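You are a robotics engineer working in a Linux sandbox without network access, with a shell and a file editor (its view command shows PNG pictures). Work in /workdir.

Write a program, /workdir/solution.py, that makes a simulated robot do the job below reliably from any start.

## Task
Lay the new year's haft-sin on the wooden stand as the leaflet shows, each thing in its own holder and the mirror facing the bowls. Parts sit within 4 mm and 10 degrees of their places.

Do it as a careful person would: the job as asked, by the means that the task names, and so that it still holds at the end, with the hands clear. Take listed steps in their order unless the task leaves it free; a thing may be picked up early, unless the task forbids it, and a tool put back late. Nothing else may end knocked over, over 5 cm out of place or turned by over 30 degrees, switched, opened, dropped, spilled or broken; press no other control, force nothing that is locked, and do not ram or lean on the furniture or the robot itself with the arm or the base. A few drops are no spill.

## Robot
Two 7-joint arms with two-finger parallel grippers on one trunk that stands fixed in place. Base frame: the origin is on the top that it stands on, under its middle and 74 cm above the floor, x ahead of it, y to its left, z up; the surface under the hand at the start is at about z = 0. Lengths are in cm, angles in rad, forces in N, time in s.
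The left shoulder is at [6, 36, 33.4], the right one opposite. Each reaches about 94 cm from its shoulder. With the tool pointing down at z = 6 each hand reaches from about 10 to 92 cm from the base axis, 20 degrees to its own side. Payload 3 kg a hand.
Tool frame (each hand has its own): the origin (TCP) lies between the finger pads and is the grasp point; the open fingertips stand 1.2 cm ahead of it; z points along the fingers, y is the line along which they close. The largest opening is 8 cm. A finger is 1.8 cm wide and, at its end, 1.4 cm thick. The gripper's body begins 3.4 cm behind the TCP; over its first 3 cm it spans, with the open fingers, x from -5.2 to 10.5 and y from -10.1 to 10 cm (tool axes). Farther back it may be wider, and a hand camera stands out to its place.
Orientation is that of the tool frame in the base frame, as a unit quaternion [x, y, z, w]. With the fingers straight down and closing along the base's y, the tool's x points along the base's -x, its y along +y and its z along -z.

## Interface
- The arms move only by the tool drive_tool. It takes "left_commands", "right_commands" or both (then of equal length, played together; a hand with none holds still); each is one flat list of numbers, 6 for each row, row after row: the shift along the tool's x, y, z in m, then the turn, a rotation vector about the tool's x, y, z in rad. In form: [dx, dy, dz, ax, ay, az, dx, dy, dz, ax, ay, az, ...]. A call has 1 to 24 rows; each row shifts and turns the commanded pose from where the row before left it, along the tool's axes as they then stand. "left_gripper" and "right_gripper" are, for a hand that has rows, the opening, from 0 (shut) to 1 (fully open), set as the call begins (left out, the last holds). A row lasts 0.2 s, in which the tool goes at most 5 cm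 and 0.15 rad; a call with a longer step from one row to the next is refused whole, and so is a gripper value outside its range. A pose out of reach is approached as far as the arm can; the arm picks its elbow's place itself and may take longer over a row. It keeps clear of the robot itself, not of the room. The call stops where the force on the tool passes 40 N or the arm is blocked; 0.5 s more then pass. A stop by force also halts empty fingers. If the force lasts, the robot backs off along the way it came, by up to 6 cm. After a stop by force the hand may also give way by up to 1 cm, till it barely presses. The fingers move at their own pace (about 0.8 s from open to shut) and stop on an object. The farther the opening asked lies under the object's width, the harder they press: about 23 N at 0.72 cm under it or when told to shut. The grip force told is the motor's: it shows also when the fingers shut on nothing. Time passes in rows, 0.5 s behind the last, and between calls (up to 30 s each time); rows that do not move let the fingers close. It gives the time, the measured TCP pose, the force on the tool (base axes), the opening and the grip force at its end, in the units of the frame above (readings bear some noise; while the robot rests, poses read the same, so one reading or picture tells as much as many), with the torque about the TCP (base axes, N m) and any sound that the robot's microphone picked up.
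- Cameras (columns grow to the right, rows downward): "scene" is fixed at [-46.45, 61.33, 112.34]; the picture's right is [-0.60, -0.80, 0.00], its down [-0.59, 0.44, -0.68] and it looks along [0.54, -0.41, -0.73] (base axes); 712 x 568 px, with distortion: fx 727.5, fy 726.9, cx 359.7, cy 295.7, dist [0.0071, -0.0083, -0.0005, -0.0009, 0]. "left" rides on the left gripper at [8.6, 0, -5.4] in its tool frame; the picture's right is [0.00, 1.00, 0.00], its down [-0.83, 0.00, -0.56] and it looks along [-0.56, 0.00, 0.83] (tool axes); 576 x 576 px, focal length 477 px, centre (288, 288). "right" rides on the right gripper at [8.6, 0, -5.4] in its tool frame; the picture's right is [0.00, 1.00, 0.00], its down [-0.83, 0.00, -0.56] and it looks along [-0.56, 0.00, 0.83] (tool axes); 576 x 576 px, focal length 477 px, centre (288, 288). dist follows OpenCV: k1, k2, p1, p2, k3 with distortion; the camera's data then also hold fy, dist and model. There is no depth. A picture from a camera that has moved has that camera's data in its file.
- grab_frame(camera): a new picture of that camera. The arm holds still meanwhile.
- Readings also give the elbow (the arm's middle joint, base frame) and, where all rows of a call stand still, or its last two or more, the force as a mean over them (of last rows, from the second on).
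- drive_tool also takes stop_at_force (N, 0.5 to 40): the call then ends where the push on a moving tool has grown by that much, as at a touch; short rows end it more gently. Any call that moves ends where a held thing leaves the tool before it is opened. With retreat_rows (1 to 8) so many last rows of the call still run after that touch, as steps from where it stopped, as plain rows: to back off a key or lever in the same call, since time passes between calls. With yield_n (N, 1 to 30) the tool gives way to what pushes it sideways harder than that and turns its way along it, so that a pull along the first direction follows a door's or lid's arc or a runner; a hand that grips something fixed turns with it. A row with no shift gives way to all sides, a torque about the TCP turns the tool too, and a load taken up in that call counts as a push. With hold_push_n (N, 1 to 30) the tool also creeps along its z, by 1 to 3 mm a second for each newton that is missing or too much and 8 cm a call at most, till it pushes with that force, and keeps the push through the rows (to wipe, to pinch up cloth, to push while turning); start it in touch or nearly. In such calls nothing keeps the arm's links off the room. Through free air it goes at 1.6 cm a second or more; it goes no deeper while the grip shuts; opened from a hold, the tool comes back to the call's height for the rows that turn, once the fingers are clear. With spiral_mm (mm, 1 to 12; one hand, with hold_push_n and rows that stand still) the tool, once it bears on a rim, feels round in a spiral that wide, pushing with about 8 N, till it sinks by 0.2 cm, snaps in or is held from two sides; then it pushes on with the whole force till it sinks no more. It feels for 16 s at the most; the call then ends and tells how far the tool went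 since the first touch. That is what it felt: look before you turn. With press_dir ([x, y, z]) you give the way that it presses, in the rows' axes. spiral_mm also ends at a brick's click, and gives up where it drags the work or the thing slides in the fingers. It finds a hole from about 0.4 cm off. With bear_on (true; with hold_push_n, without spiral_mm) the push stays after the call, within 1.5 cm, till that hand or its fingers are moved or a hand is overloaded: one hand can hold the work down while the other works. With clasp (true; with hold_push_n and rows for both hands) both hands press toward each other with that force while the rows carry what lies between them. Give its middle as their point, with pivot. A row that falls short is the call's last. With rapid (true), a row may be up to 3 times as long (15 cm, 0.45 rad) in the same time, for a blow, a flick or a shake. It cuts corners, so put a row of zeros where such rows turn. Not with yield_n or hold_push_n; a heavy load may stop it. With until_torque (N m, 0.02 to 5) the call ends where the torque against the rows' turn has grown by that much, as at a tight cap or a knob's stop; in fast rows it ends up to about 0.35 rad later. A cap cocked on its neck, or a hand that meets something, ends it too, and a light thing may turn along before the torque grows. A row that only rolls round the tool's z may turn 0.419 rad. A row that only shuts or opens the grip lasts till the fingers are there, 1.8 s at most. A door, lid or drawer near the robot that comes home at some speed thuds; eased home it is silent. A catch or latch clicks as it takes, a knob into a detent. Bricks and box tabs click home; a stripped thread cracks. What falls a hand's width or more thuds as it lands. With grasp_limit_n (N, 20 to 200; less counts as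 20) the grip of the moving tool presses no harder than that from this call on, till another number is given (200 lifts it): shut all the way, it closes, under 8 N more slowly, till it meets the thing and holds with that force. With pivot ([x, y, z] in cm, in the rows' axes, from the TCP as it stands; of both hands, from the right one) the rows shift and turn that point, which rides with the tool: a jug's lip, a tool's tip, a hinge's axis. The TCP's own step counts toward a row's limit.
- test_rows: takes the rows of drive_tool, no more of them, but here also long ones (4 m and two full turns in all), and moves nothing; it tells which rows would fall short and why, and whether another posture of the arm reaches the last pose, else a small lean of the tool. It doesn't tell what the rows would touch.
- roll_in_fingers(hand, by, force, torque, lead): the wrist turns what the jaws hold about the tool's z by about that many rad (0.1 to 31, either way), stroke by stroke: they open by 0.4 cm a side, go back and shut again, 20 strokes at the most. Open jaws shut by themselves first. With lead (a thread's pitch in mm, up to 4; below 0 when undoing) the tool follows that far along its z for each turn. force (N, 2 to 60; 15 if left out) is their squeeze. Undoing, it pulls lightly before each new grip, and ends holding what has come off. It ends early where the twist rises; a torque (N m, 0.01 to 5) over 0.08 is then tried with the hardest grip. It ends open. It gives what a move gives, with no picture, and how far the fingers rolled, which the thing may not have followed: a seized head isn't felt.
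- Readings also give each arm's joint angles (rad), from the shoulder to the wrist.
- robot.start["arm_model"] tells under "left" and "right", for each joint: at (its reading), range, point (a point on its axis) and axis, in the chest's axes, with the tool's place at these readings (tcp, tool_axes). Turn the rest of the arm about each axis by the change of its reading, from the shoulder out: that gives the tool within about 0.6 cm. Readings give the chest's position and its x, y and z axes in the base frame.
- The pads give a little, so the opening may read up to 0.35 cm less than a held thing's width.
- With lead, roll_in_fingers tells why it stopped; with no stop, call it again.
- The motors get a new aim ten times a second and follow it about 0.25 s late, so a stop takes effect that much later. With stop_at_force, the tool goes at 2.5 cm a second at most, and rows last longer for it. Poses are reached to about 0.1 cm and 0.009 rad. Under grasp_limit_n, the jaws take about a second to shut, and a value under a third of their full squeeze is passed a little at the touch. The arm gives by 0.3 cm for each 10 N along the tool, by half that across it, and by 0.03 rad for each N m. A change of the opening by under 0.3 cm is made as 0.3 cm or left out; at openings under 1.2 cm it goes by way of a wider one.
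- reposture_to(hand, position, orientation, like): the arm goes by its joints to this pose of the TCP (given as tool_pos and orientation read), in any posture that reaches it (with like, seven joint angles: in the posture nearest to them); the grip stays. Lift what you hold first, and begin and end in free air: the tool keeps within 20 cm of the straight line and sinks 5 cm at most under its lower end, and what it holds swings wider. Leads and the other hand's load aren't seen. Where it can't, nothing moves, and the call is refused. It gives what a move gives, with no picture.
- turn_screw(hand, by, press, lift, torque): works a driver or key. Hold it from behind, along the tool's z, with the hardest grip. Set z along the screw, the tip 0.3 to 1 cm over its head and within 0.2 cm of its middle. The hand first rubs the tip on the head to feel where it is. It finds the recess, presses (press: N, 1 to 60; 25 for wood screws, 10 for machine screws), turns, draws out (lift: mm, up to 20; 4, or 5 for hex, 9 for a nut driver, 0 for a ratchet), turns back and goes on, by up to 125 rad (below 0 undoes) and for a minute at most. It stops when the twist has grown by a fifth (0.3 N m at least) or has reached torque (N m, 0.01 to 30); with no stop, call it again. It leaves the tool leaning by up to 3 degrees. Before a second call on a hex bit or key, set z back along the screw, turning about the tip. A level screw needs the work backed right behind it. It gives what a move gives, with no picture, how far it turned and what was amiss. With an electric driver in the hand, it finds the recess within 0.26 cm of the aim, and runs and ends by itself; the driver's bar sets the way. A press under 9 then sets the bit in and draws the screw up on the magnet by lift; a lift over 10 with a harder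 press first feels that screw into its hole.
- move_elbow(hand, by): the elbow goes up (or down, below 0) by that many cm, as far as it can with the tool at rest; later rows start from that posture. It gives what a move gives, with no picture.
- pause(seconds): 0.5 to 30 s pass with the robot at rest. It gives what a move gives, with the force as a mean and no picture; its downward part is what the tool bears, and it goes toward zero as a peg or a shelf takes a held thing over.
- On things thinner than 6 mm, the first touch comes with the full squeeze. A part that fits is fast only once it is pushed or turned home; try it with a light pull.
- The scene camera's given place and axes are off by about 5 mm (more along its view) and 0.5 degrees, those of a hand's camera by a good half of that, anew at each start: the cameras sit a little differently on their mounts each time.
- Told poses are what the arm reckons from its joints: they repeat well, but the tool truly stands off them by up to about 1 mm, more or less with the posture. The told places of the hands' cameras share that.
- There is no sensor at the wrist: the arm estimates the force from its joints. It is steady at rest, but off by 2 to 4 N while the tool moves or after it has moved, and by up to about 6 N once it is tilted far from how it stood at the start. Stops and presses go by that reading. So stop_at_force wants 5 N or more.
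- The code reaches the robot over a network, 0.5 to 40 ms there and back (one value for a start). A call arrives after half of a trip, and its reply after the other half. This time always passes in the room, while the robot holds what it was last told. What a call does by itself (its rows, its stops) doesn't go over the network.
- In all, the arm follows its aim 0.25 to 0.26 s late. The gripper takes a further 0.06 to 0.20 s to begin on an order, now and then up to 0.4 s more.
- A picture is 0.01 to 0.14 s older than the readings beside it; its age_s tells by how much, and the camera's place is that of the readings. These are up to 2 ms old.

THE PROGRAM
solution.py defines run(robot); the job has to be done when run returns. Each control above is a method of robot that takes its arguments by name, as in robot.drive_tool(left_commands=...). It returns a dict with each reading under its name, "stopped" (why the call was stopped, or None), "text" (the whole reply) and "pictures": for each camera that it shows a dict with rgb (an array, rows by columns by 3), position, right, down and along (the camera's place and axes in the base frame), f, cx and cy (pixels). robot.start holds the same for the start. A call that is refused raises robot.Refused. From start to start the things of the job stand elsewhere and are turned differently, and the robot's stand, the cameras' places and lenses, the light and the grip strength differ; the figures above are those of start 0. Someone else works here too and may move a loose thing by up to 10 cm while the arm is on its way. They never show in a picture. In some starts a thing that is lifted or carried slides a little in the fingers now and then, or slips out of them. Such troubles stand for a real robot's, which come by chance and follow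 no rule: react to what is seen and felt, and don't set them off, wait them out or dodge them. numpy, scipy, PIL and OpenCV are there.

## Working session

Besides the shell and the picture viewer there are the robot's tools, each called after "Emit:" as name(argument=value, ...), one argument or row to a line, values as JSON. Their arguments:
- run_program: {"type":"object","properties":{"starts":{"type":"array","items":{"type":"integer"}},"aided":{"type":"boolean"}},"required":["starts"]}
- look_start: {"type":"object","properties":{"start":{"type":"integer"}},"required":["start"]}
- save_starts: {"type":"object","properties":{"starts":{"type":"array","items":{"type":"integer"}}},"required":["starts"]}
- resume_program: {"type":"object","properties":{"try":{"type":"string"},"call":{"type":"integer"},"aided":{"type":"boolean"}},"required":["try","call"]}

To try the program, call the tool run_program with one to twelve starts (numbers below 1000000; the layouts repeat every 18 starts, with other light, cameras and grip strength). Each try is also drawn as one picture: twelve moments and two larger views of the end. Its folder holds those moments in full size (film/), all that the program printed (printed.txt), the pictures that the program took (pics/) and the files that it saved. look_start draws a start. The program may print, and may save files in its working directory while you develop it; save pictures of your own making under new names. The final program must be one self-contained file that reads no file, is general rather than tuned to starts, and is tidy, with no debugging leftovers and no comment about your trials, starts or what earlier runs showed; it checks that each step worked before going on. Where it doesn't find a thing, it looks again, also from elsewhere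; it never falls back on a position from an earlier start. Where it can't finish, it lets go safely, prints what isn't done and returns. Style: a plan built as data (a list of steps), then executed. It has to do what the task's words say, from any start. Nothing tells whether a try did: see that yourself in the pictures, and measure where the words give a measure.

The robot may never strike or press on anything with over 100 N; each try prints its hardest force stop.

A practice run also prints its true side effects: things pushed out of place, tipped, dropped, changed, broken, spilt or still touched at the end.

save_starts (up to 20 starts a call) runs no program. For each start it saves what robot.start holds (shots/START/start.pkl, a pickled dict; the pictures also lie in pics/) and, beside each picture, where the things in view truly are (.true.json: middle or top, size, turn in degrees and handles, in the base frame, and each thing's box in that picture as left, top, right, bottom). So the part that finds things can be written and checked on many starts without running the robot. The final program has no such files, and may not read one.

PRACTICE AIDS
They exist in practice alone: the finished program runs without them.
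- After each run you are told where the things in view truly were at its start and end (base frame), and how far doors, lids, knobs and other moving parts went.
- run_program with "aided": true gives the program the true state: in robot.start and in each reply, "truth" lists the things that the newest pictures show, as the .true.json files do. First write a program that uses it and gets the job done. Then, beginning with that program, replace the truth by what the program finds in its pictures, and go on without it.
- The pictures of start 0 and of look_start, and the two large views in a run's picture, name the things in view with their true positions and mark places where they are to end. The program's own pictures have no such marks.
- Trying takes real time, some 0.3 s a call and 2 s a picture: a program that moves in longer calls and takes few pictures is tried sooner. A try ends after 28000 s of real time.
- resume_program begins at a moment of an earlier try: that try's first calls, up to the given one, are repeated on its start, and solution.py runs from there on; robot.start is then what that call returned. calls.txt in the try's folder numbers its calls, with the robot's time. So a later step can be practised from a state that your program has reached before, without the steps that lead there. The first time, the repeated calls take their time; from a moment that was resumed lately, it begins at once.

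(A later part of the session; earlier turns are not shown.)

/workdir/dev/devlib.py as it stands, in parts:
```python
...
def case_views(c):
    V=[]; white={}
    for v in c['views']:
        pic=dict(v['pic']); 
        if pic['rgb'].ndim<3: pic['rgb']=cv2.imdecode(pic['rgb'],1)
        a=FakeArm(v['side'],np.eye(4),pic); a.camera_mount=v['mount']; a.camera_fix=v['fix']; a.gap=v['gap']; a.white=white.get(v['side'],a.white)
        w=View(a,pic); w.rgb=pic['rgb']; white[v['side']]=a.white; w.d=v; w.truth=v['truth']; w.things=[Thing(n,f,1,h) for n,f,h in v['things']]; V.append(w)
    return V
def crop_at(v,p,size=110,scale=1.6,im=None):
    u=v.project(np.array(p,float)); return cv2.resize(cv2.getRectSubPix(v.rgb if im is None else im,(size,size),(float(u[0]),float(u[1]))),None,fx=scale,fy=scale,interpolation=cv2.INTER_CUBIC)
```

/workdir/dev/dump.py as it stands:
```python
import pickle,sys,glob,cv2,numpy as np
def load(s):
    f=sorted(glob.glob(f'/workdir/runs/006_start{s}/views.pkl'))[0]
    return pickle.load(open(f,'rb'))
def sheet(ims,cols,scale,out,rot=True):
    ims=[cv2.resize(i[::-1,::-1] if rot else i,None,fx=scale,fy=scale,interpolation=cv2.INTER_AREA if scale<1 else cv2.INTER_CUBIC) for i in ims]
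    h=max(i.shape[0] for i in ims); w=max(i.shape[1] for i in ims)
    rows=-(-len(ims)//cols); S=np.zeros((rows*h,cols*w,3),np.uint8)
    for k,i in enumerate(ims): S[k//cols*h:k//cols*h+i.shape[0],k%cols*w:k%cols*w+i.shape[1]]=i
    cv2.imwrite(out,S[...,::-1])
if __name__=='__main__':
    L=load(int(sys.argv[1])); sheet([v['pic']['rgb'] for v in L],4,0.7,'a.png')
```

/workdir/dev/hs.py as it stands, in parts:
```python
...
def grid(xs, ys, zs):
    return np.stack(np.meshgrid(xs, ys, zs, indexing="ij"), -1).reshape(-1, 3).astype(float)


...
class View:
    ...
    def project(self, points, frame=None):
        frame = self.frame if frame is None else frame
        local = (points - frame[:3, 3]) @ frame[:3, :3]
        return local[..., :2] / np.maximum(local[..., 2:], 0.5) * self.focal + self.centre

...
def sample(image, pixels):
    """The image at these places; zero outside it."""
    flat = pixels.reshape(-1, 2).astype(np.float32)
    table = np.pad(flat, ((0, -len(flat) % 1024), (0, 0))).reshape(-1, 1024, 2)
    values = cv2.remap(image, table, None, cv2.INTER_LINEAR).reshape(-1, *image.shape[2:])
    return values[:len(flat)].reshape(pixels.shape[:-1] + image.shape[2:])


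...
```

```bash
cd /workdir/dev; export OMP_NUM_THREADS=1 OPENBLAS_NUM_THREADS=1; cat mk_fallen.py x_drop.py t_close.py ba.py; cat > /tmp/a.py <<'E'
import sys; sys.path.insert(0,'/workdir/dev')
from devlib import *
C=pickle.load(open('fallen.pkl','rb'))
for i,c in enumerate(C): 
    t=c['truth']; print(i,c['name'],len(c['views']),t['centre'],t['tilt'],t['yaw'],t['foot_top_z'])
print(C[0].keys(),C[0]['truth'])
E
python3 /tmp/a.py
```

```text
import pickle,glob,sys,os
C=pickle.load(open('fallen.pkl','rb')) if os.path.exists('fallen.pkl') else []
for run in sys.argv[1:]:
  for f in sorted(glob.glob(f'/workdir/runs/{run}_*/views.pkl')):
    L=pickle.load(open(f,'rb')); last=None
    for i,v in enumerate(L):
        if 'fallen' in v:
            if v['fallen'] is not last and (last is None or v['fallen'][1]!=last[1]): C.append(dict(run=f.split('/')[3],name=v['fallen'][0],truth=v['fallen'][1],views=[],first=i))
            last=v['fallen']; C[-1]['views'].append(v)
pickle.dump(C,open('fallen.pkl','wb')); print(len(C))
# practice experiments: wheatgrass grasp variants / own deliberate drops
import os,tracer
from tracer import *
S=int(os.getcwd().split('start')[-1]); rng=np.random.default_rng(S)
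def truth_of(job,arm,name,near):
    for cam in (arm.side,'scene'):
        arm.robot.grab_frame(camera=cam)
        tr=[t for t in STATE['truth'] if NAMES.get(t['name'])==name and not any(o.name==name and o.holder and np.linalg.norm(o.middle-t['centre'])<1.5 for o in job.things)]
        if tr: return min(tr,key=lambda t:np.linalg.norm(np.array(t['centre'])-near))
def grass(robot):
    job=Job(robot); job.survey(); th=job.named('wheatgrass'); k=th.kind
    for lean,short,grip in [(-58,.5,3.2),(-62,.5,3.2),(-62,.75,3.3),(-66,.5,3.5),(-54,.5,3.2),(-58,.8,3.3),(-62,.3,3.2)]:
        k.leans,k.short,k.grip=(lean,),short,grip
        route=job.line_up(th,job.goal('back middle ring'))
        if not route: say('V',lean,short,grip,'no route'); continue
        arm=route.arm; out=[]; og=arm.set_gap
        def note():
            t=truth_of(job,arm,'wheatgrass',th.middle); out.append((t['centre'],t['tilt']))
        def sg(g): note(); out.append(arm.readings[arm.side+'_ft_force']); og(g); note()
        note(); arm.set_gap=sg; job.pick(route,th); arm.set_gap=og; g=arm.tool
        arm.move([shifted(g,6*UP)],stride=1.5); note(); arm.move([shifted(g,(3,3,8)),shifted(g,6*UP)],stride=3); note()
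        arm.move([shifted(g,UP)],stride=1.5); arm.drive([shifted(g,-UP)],stride=.2,stop_at_force=6); let_go(arm,th)
        say('V',lean,short,grip,*out)
def drops(robot):
    job=Job(robot); job.survey()
    for step in PLAN:
        try:
            if rng.random()<(.55 if step['thing']!='mirror' else .7) and step['thing']!='apple' : job.attempt(step['thing'],step['holder']); continue
            goal=job.goal(step['holder']); th=min((t for t in job.things if t.name==step['thing'] and not t.holder),key=lambda t:np.linalg.norm(t.place-goal[:3,3]))
            route=job.line_up(th,goal)
            if not route: continue
            arm=route.arm; way=tool_pose(route.carry); job.pick(route,th); arm.move([at_height(arm.tool,way[0,2,3])],stride=1.5)
            k=rng.integers(1,11); arm.move(way[:k],stride=3,swing=.1); at=arm.tool[:3,3]
            arm.drive(way[k-1:],stride=3,swing=.1,gap=th.kind.width+1); arm.call('pause',seconds=3)
            job.lose(th,at); job.travel(arm,PARKED); t=truth_of(job,arm,th.name,at); n=len(VIEWS)
            if not t: job.look_round(at*(1,1,0),2); t=truth_of(job,arm,th.name,at)
            if t: n=len(VIEWS); job.look_round(np.array(t['centre'])+rng.normal(0,1,3)*(1,1,0),4)
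            say('D',th.name,'from',at,'to',t and (t['centre'],t['tilt']),'views',n,len(VIEWS))
            if t:
                for v in VIEWS[n:]: v['fallen']=(th.name,t)
                th.frame=pose(np.array(t['centre'])-th.kind.middle); th.holder='junk'; job.things.append(th)
        except Trouble: pass
def run(robot): tracer.run(robot,grass if S in(8,0) else drops)
from ba import *
import os
def gather(names,runs,kinds=('pick','sits','sight_in_hand')):
    items=[];frames=[];sig=[];tags=[]
    for run in runs:
        L=pickle.load(open(f'/workdir/runs/{run}/views.pkl','rb')); last=None
        for i,d in enumerate(L):
            for f in d['fits'][:3]:
                if f[1] in names and f[0] in kinds:
                    first=last!='sight_in_hand'; last=f[0]
                    if f[0]=='sight_in_hand' and not first or d['gap']>7.9: break
                    a=FakeArm(d['side'],np.eye(4),d['pic']); a.camera_mount=d['mount']; a.camera_fix=d['fix']; a.gap=d['gap']; v=View(a,d['pic'])
                    things=[Thing(n,F,1,h) for n,F,h in d['things']]
                    th=min((t for t in things if t.name==f[1]),key=lambda t:np.linalg.norm(t.place-f[3][:3,3]))
                    tr=[t for t in d['truth'] if NAMES.get(t['name'])==f[1]]
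                    if not tr: break
                    tr=min(tr,key=lambda t:np.linalg.norm(np.array(t['centre'])[:2]-th.place[:2]))
                    if f[0]=='sight_in_hand':
                        th.frame=f[2]; s=(.2,.2,.04,.03,.03,.01)
                    else:
                        if tr['tilt']>0 or np.linalg.norm(np.array(tr['centre'])[:2]-f[3][:2,3])>.5: break
                        th.frame=pose((*f[3][:2,3],tr['foot_top_z'][0]),heading(f[3])*UP); s=(.2,.2,.03,0,0,.02)
                    items.append((v,len(frames),v.mask_for(th,things))); frames.append(th.frame); sig.append(s); tags.append((run,i,f[0],tr))
                    break
    return items,frames,np.array(sig),tags
RUNS=['011_start4']+[f'013_start{s}' for s in (0,1,5,6)]+['019_start3','019_start4','020_start1','020_start12']
def report(G,tags,mid):
    for k in ('pick','sits','sight_in_hand'):
        e=[np.r_[(F[:3,3]+mid*F[:3,2])[:2]-t[3]['centre'][:2],F[2,3]-t[3]['foot_top_z'][0]] for F,t in zip(G,tags) if t[2]==k]
        if e: print('  ',k,len(e),'mean',np.mean(e,0),'std',np.std(e,0))
def show(items,G,shapes,idx,z,size=(500,500),sc=1.5):
    ims=[]
    for k in idx:
        v=items[k][0]; im=draw(v,[(G[k],shapes)],sc); c=(v.project(moved(G[k],np.array([[0,0,z]])))[0]+.5)*sc
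        ims.append(cv2.getRectSubPix(im,size,(float(int(c[0])),float(int(c[1])))))
    sheet(ims,3,1,'a.png')
if __name__=='__main__':
    items,frames,sig,tags=gather(['candle'],RUNS)
    make=lambda p:[lathe([(p[0]-p[5],p[4]),(p[0],p[4]+p[5]),(p[0],p[1]),(p[2],p[3])],48)]
    p,G,d=ba(items,frames,sig,make,(.9,8.52,.27,11,0,.05),np.array([.1,.3,.1,.3,.1,.05]),view_sig=.02); report(G,tags,5.5)
    print([t[2][:4] for t in tags[:8]])
    show(items,G,make(p),range(6),5,(400,600))
from devlib import *
def ba(items,frames,sig_pose,make,p,sig,reaches=(6,4,3,2,2,1.5),view_sig=.05,vivid=2.2,quiet=False):
    """items: (view,instance,mask,pre) ; thing frame = pre@frames[instance]"""
    p=np.array(p,float); p0=p.copy(); n=len(p); m=len(frames); d=np.zeros((m,6)); e=np.zeros((len(items),3))
    N=n+6*m+3*len(items)
    pr=1/np.r_[sig*np.ones(n),np.maximum(np.broadcast_to(sig_pose,(m,6)).ravel(),1e-4),np.full(3*len(items),view_sig)]**2
    for reach in reaches:
        rows=[];rhs=[];S=make(p); Sd=[make(p+1e-3*np.eye(n)[j]) for j in range(n)]; tot=0
        for k,(v,i,mask) in enumerate(items):
            place=lambda dd,ee:shifted(frames[i]@pose(dd[:3],dd[3:]),ee); G=place(d[i],e[k])
            for si,shape in enumerate(S):
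                uv=v.project(moved(G,shape)); o=cv2.convexHull(uv.astype('f4'),returnPoints=False)[:,0]; o2=np.roll(o,-1)
                ed=uv[o2]-uv[o]; l=np.linalg.norm(ed,axis=1); c=np.cumsum(l); t=np.linspace(0,c[-1]-1e-3,int(min(300,c[-1]/4)+2)); s=np.searchsorted(c,t,'right'); w=((c[s]-t)/l[s])[:,None]
                Nn=ed[s,::-1]*(1,-1)/l[s,None]; at=lambda sh,G:v.project(moved(G,sh[o][s]*w+sh[o2][s]*(1-w)))
                u=at(shape,G); st=v.edges(u,Nn,reach,mask,vivid); off=nearest_edges(st,reach); ok=~np.isnan(off); tot+=(~np.isnan(st).any(1)).sum()
                J=np.zeros((len(u),N))
                for j in range(n): J[:,j]=((at(Sd[j][si],G)-u)*Nn).sum(1)/1e-3
                for j in range(6): J[:,n+6*i+j]=((at(shape,place(d[i]+1e-4*np.eye(6)[j],e[k]))-u)*Nn).sum(1)/1e-4
                for j in range(3): J[:,n+6*m+3*k+j]=((at(shape,place(d[i],e[k]+1e-3*np.eye(3)[j]))-u)*Nn).sum(1)/1e-3
                rows.append(J[ok]); rhs.append(off[ok])
        J=np.vstack(rows); r=np.concatenate(rhs); x=np.zeros(N); cur=np.r_[p-p0,d.ravel(),e.ravel()]
        for _ in range(6):
            w=.1/(1+((r-J@x)/(reach/3))**2); x=np.linalg.solve((J.T*w)@J+np.diag(pr),(J.T*w)@r-pr*cur)
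        p=p+x[:n]; d=d+x[n:n+6*m].reshape(-1,6); e=e+x[n+6*m:].reshape(-1,3)
    with np.printoptions(precision=3): print('p',p,'medres %.2f'%np.median(abs(r-J@x)),'agree %.2f'%((abs(r-J@x)<1).sum()/tot),'n',len(items),'view rms',e.std(0),'pose mean',d.mean(0),'rms',d.std(0))
    return p,[shifted(frames[i]@pose(d[i,:3],d[i,3:]),e[k]) for k,(v,i,mask) in enumerate(items)],d
0 mirror 4 [52.4, 22.0, 5.3] 87 -52.0 [0.5, 10.1]
1 apple 4 [39.2, 18.6, 2.6] 0 102.0 [0.0, 5.2]
2 garlic 4 [31.7, -7.0, 4.3] 135 60.0 [0.3, 8.4]
3 yellow egg 4 [31.2, -36.3, 1.9] 99 -39.0 [-0.5, 4.4]
4 blue egg 4 [57.1, 4.8, 1.9] 99 114.0 [-0.5, 4.4]
5 sumac 4 [8.9, -12.1, 2.3] 157 -123.0 [-1.2, 5.9]
6 oleaster 4 [42.5, 29.8, 2.4] 0 -46.0 [0.0, 4.7]
7 candle 4 [48.4, 14.6, 7.2] 19 -118.0 [1.6, 12.8]
8 candle 4 [44.8, 34.6, 0.9] 90 -75.0 [-0.3, 2.1]
9 apple 4 [12.4, 19.4, 2.6] 68 134.0 [-0.9, 6.1]
10 yellow egg 4 [48.3, -20.9, 2.7] 0 14.0 [0.0, 5.5]
11 blue egg 4 [20.4, 1.2, 2.1] 120 -157.0 [-1.6, 5.8]
12 samanu 4 [29.6, 11.0, 4.0] 60 71.0 [0.4, 7.7]
13 sumac 4 [12.6, 17.0, 2.4] 60 -76.0 [-1.8, 6.5]
14 vinegar 4 [35.1, -27.2, 1.8] 180 -84.0 [0.0, 3.6]
15 oleaster 4 [10.2, -2.8, 2.4] 152 2.0 [-1.0, 5.8]
16 mirror 4 [47.0, 9.6, 5.2] 90 92.0 [0.0, 10.4]
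17 candle 3 [34.7, 28.7, 0.9] 90 104.0 [-0.1, 2.0]
18 wheatgrass 4 [36.3, 8.5, 4.6] 90 -160.0 [1.3, 7.8]
19 apple 3 [50.4, 10.3, 2.6] 180 -100.0 [0.0, 5.2]
20 blue egg 4 [34.3, 14.0, 4.5] 20 58.0 [0.9, 8.1]
21 sumac 4 [10.8, 16.7, 2.3] 180 -107.0 [0.0, 4.5]
22 vinegar 4 [30.8, -21.5, 1.8] 180 -6.0 [0.0, 3.6]
23 oleaster 4 [25.5, -2.9, 4.9] 0 176.0 [2.5, 7.2]
24 apple 4 [32.3, 11.7, 4.4] 85 -111.0 [1.5, 7.4]
25 garlic 4 [42.9, -47.2, 2.9] 0 69.0 [0.0, 5.7]
26 yellow egg 4 [49.5, -38.7, 1.9] 99 -62.0 [-1.4, 5.3]
27 blue egg 4 [32.1, -4.3, 4.5] 0 120.0 [1.8, 7.3]
28 vinegar 4 [27.4, -17.5, 4.3] 0 96.0 [2.5, 6.1]
29 oleaster 4 [18.9, 5.7, 2.4] 60 -18.0 [-1.8, 6.7]
30 coins 3 [17.5, -13.5, 2.0] 0 147.0 [0.0, 4.1]
31 mirror 2 [62.6, 11.5, 0.4] 90 -94.0 [0.0, 0.8]
32 wheatgrass 4 [17.9, -3.2, 2.8] 93 23.0 [-1.1, 6.6]
33 apple 4 [37.3, 35.4, 2.6] 0 108.0 [0.0, 5.2]
34 garlic 4 [16.0, -23.4, 2.9] 0 79.0 [0.0, 5.7]
35 samanu 4 [29.1, 16.9, 2.0] 0 -112.0 [0.0, 3.9]
36 oleaster 4 [42.1, 17.5, 2.4] 60 -44.0 [-1.9, 6.7]
dict_keys(['run', 'name', 'truth', 'views', 'first']) {'name': 'brass mirror', 'centre': [52.4, 22.0, 5.3], 'size': [10.4, 0.8, 16.6], 'yaw': -52.0, 'tilt': 87, 'foot_top_z': [0.5, 10.1]}
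```

```bash
cd /workdir/dev; export OMP_NUM_THREADS=1 OPENBLAS_NUM_THREADS=1; cat dump.py | head -30; cat > /tmp/a.py <<'E'
import sys; sys.path.insert(0,'/workdir/dev')
from devlib import *
C=pickle.load(open('fallen.pkl','rb'))
ims=[]
for i in (2,5,12,13,14,15,18,21,29,32):
    V=case_views(C[i])
    for v in V[:4]:
        im=crop_at(v,C[i]['truth']['centre'],120,1.5)[::-1,::-1].copy(); cv2.putText(im,str(i),(2,12),0,.5,(255,0,255)); ims.append(im)
sheet(ims,8,1,'a.png')
E
python3 /tmp/a.py
```

```text
import pickle,sys,glob,cv2,numpy as np
def load(s):
    f=sorted(glob.glob(f'/workdir/runs/006_start{s}/views.pkl'))[0]
    return pickle.load(open(f,'rb'))
def sheet(ims,cols,scale,out,rot=True):
    ims=[cv2.resize(i[::-1,::-1] if rot else i,None,fx=scale,fy=scale,interpolation=cv2.INTER_AREA if scale<1 else cv2.INTER_CUBIC) for i in ims]
    h=max(i.shape[0] for i in ims); w=max(i.shape[1] for i in ims)
    rows=-(-len(ims)//cols); S=np.zeros((rows*h,cols*w,3),np.uint8)
    for k,i in enumerate(ims): S[k//cols*h:k//cols*h+i.shape[0],k%cols*w:k%cols*w+i.shape[1]]=i
    cv2.imwrite(out,S[...,::-1])
if __name__=='__main__':
    L=load(int(sys.argv[1])); sheet([v['pic']['rgb'] for v in L],4,0.7,'a.png')
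```

View /workdir/dev/a.png

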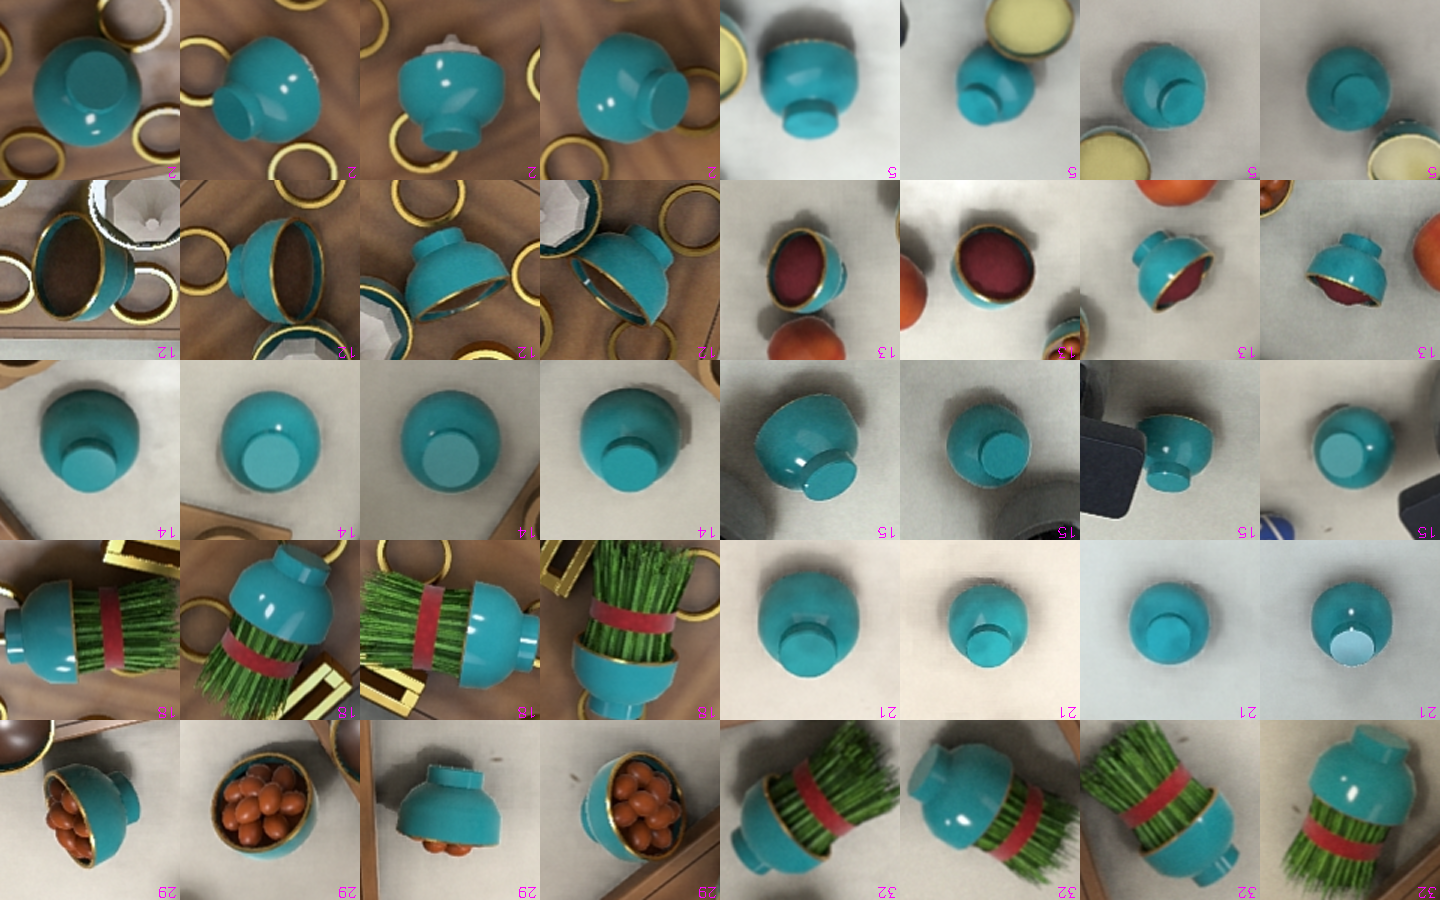

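```bash
cd /workdir/dev; export OMP_NUM_THREADS=1 OPENBLAS_NUM_THREADS=1; cat > /tmp/a.py <<'E'
import sys; sys.path.insert(0,'/workdir/dev')
from devlib import *
C=pickle.load(open('fallen.pkl','rb'))
ims=[]
for i in (1,9,19,24,33,3,11,20):
    V=case_views(C[i])
    for v in (V+V)[:4]:
        im=crop_at(v,C[i]['truth']['centre'],95,2)[::-1,::-1].copy(); cv2.putText(im,str(i),(2,12),0,.5,(255,0,255)); ims.append(im)
sheet(ims,8,1,'a.png',rot=False)
E
python3 /tmp/a.py
```

```text
(no output)
```

View /workdir/dev/a.png

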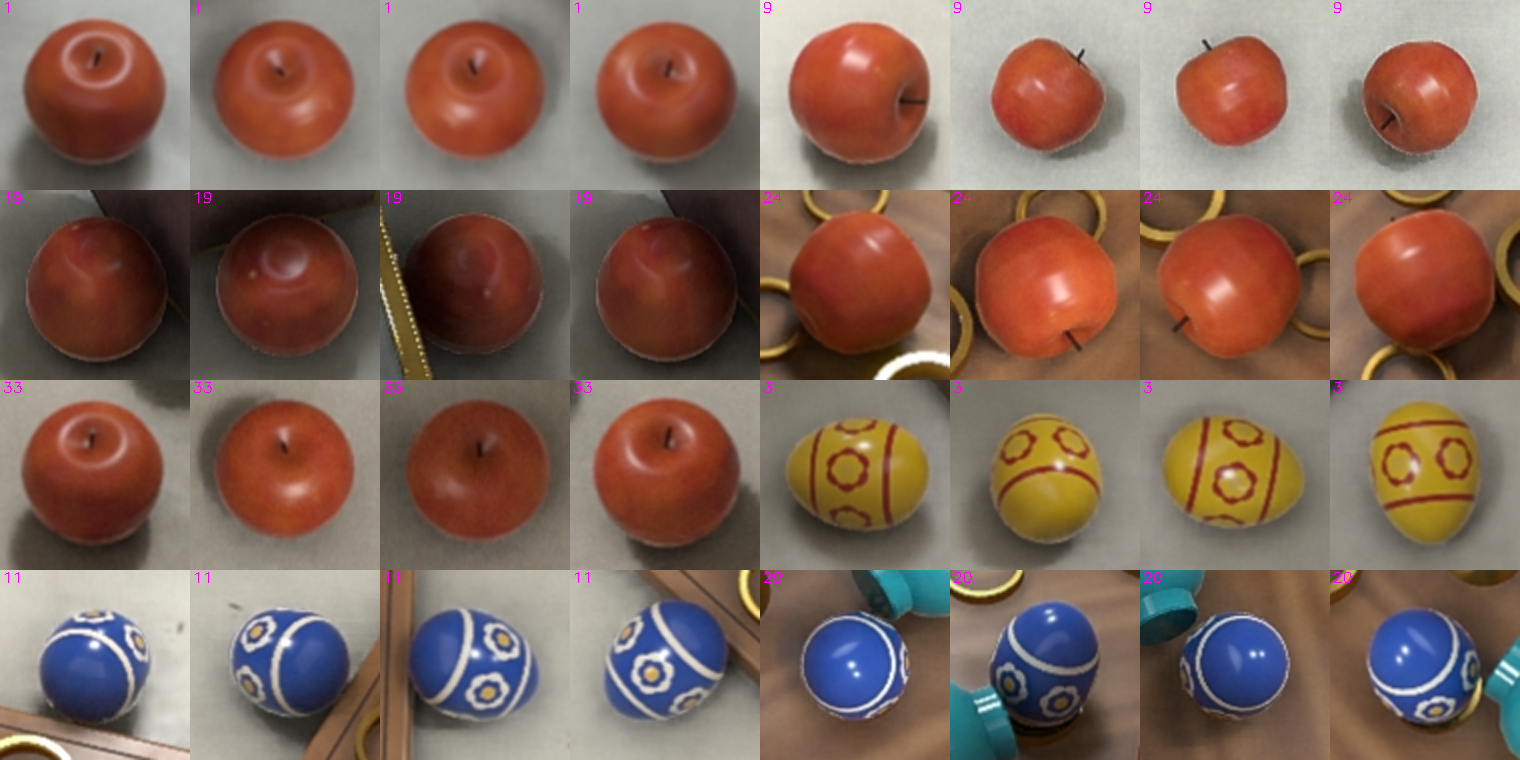

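```bash
cd /workdir/dev; export OMP_NUM_THREADS=1 OPENBLAS_NUM_THREADS=1; cat ed.py build.sh; cat > /tmp/a.py <<'E'
import sys; sys.path.insert(0,'/workdir/dev')
from devlib import *
C=pickle.load(open('fallen.pkl','rb'))
def hsv(v,px):
    tint=np.log(cv2.GaussianBlur(v.rgb.astype('f4'),(0,0),.8)+8)-v.arm.white
    r,g,b=sample(tint.astype('f4'),px).T
    return np.degrees(np.arctan2(g-b,r-g))%360,np.hypot(r-g,g-b),(r+g+b)/3
for i in (2,5,14,15,21,22,19,9,24,0,16):
    V=case_views(C[i]); o=[]
    for v in V:
        u=v.project(np.array(C[i]['truth']['centre'],float)); px=u+grid(np.linspace(-14,14,15),np.linspace(-14,14,15),[0])[:,:2]
        o.append(hsv(v,px))
    h,s,b=np.hstack(o); print(i,C[i]['name'],*[np.percentile(x,[5,25,50,75,95]) for x in(h,s,b)])
E
python3 /tmp/a.py
```

```text
def sub(f,*pairs):
    s=open(f).read()
    for a,b in zip(pairs[::2],pairs[1::2]):
        assert s.count(a)==1,(f,a,s.count(a))
        s=s.replace(a,b)
    open(f,'w').write(s)
#!/bin/bash
cd /workdir/dev; cat p[0-9]_*.py > hs.py
2 garlic [185.27 185.57 186.04 186.63 190.31] [0.6  0.91 1.05 1.16 1.21] [-0.72 -0.63 -0.49 -0.41 -0.19]
5 sumac [184.61 185.26 185.83 186.58 189.22] [0.65 0.99 1.13 1.19 1.29] [-0.95 -0.71 -0.61 -0.54 -0.34]
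14 vinegar [182.58 185.32 186.84 188.5  189.18] [0.63 0.72 0.84 1.09 1.26] [-1.14 -0.68 -0.42 -0.29 -0.19]
15 oleaster [183.31 184.76 185.51 186.92 189.68] [0.64 0.74 0.97 1.1  1.23] [-1.13 -0.84 -0.7  -0.57 -0.29]
21 sumac [183.71 184.2  185.22 186.86 196.39] [0.32 0.99 1.08 1.19 1.24] [-0.98 -0.71 -0.58 -0.52  0.02]
22 vinegar [183.44 185.29 185.59 188.18 192.26] [0.54 0.68 1.09 1.21 1.31] [-1.1  -0.61 -0.5  -0.28 -0.09]
19 apple [  3.13   9.95  15.79  21.44 354.42] [0.5  0.71 0.78 0.84 0.91] [-1.26 -0.97 -0.81 -0.68 -0.45]
9 apple [ 9.44 17.3  21.62 26.17 33.  ] [0.53 0.72 0.81 0.87 0.95] [-0.9  -0.69 -0.59 -0.47 -0.24]
24 apple [ 7.66 16.16 21.4  25.85 30.87] [0.39 0.78 0.86 0.91 0.97] [-1.09 -0.84 -0.7  -0.56 -0.1 ]
0 mirror [  2.46  46.3  155.64 350.69 358.38] [0.02 0.03 0.11 0.68 1.05] [-2.06 -1.21 -0.51 -0.15 -0.02]
16 mirror [  0.81  80.25 210.99 355.38 359.25] [0.05 0.06 0.13 0.23 0.49] [-1.07 -0.95 -0.72 -0.48 -0.36]
```

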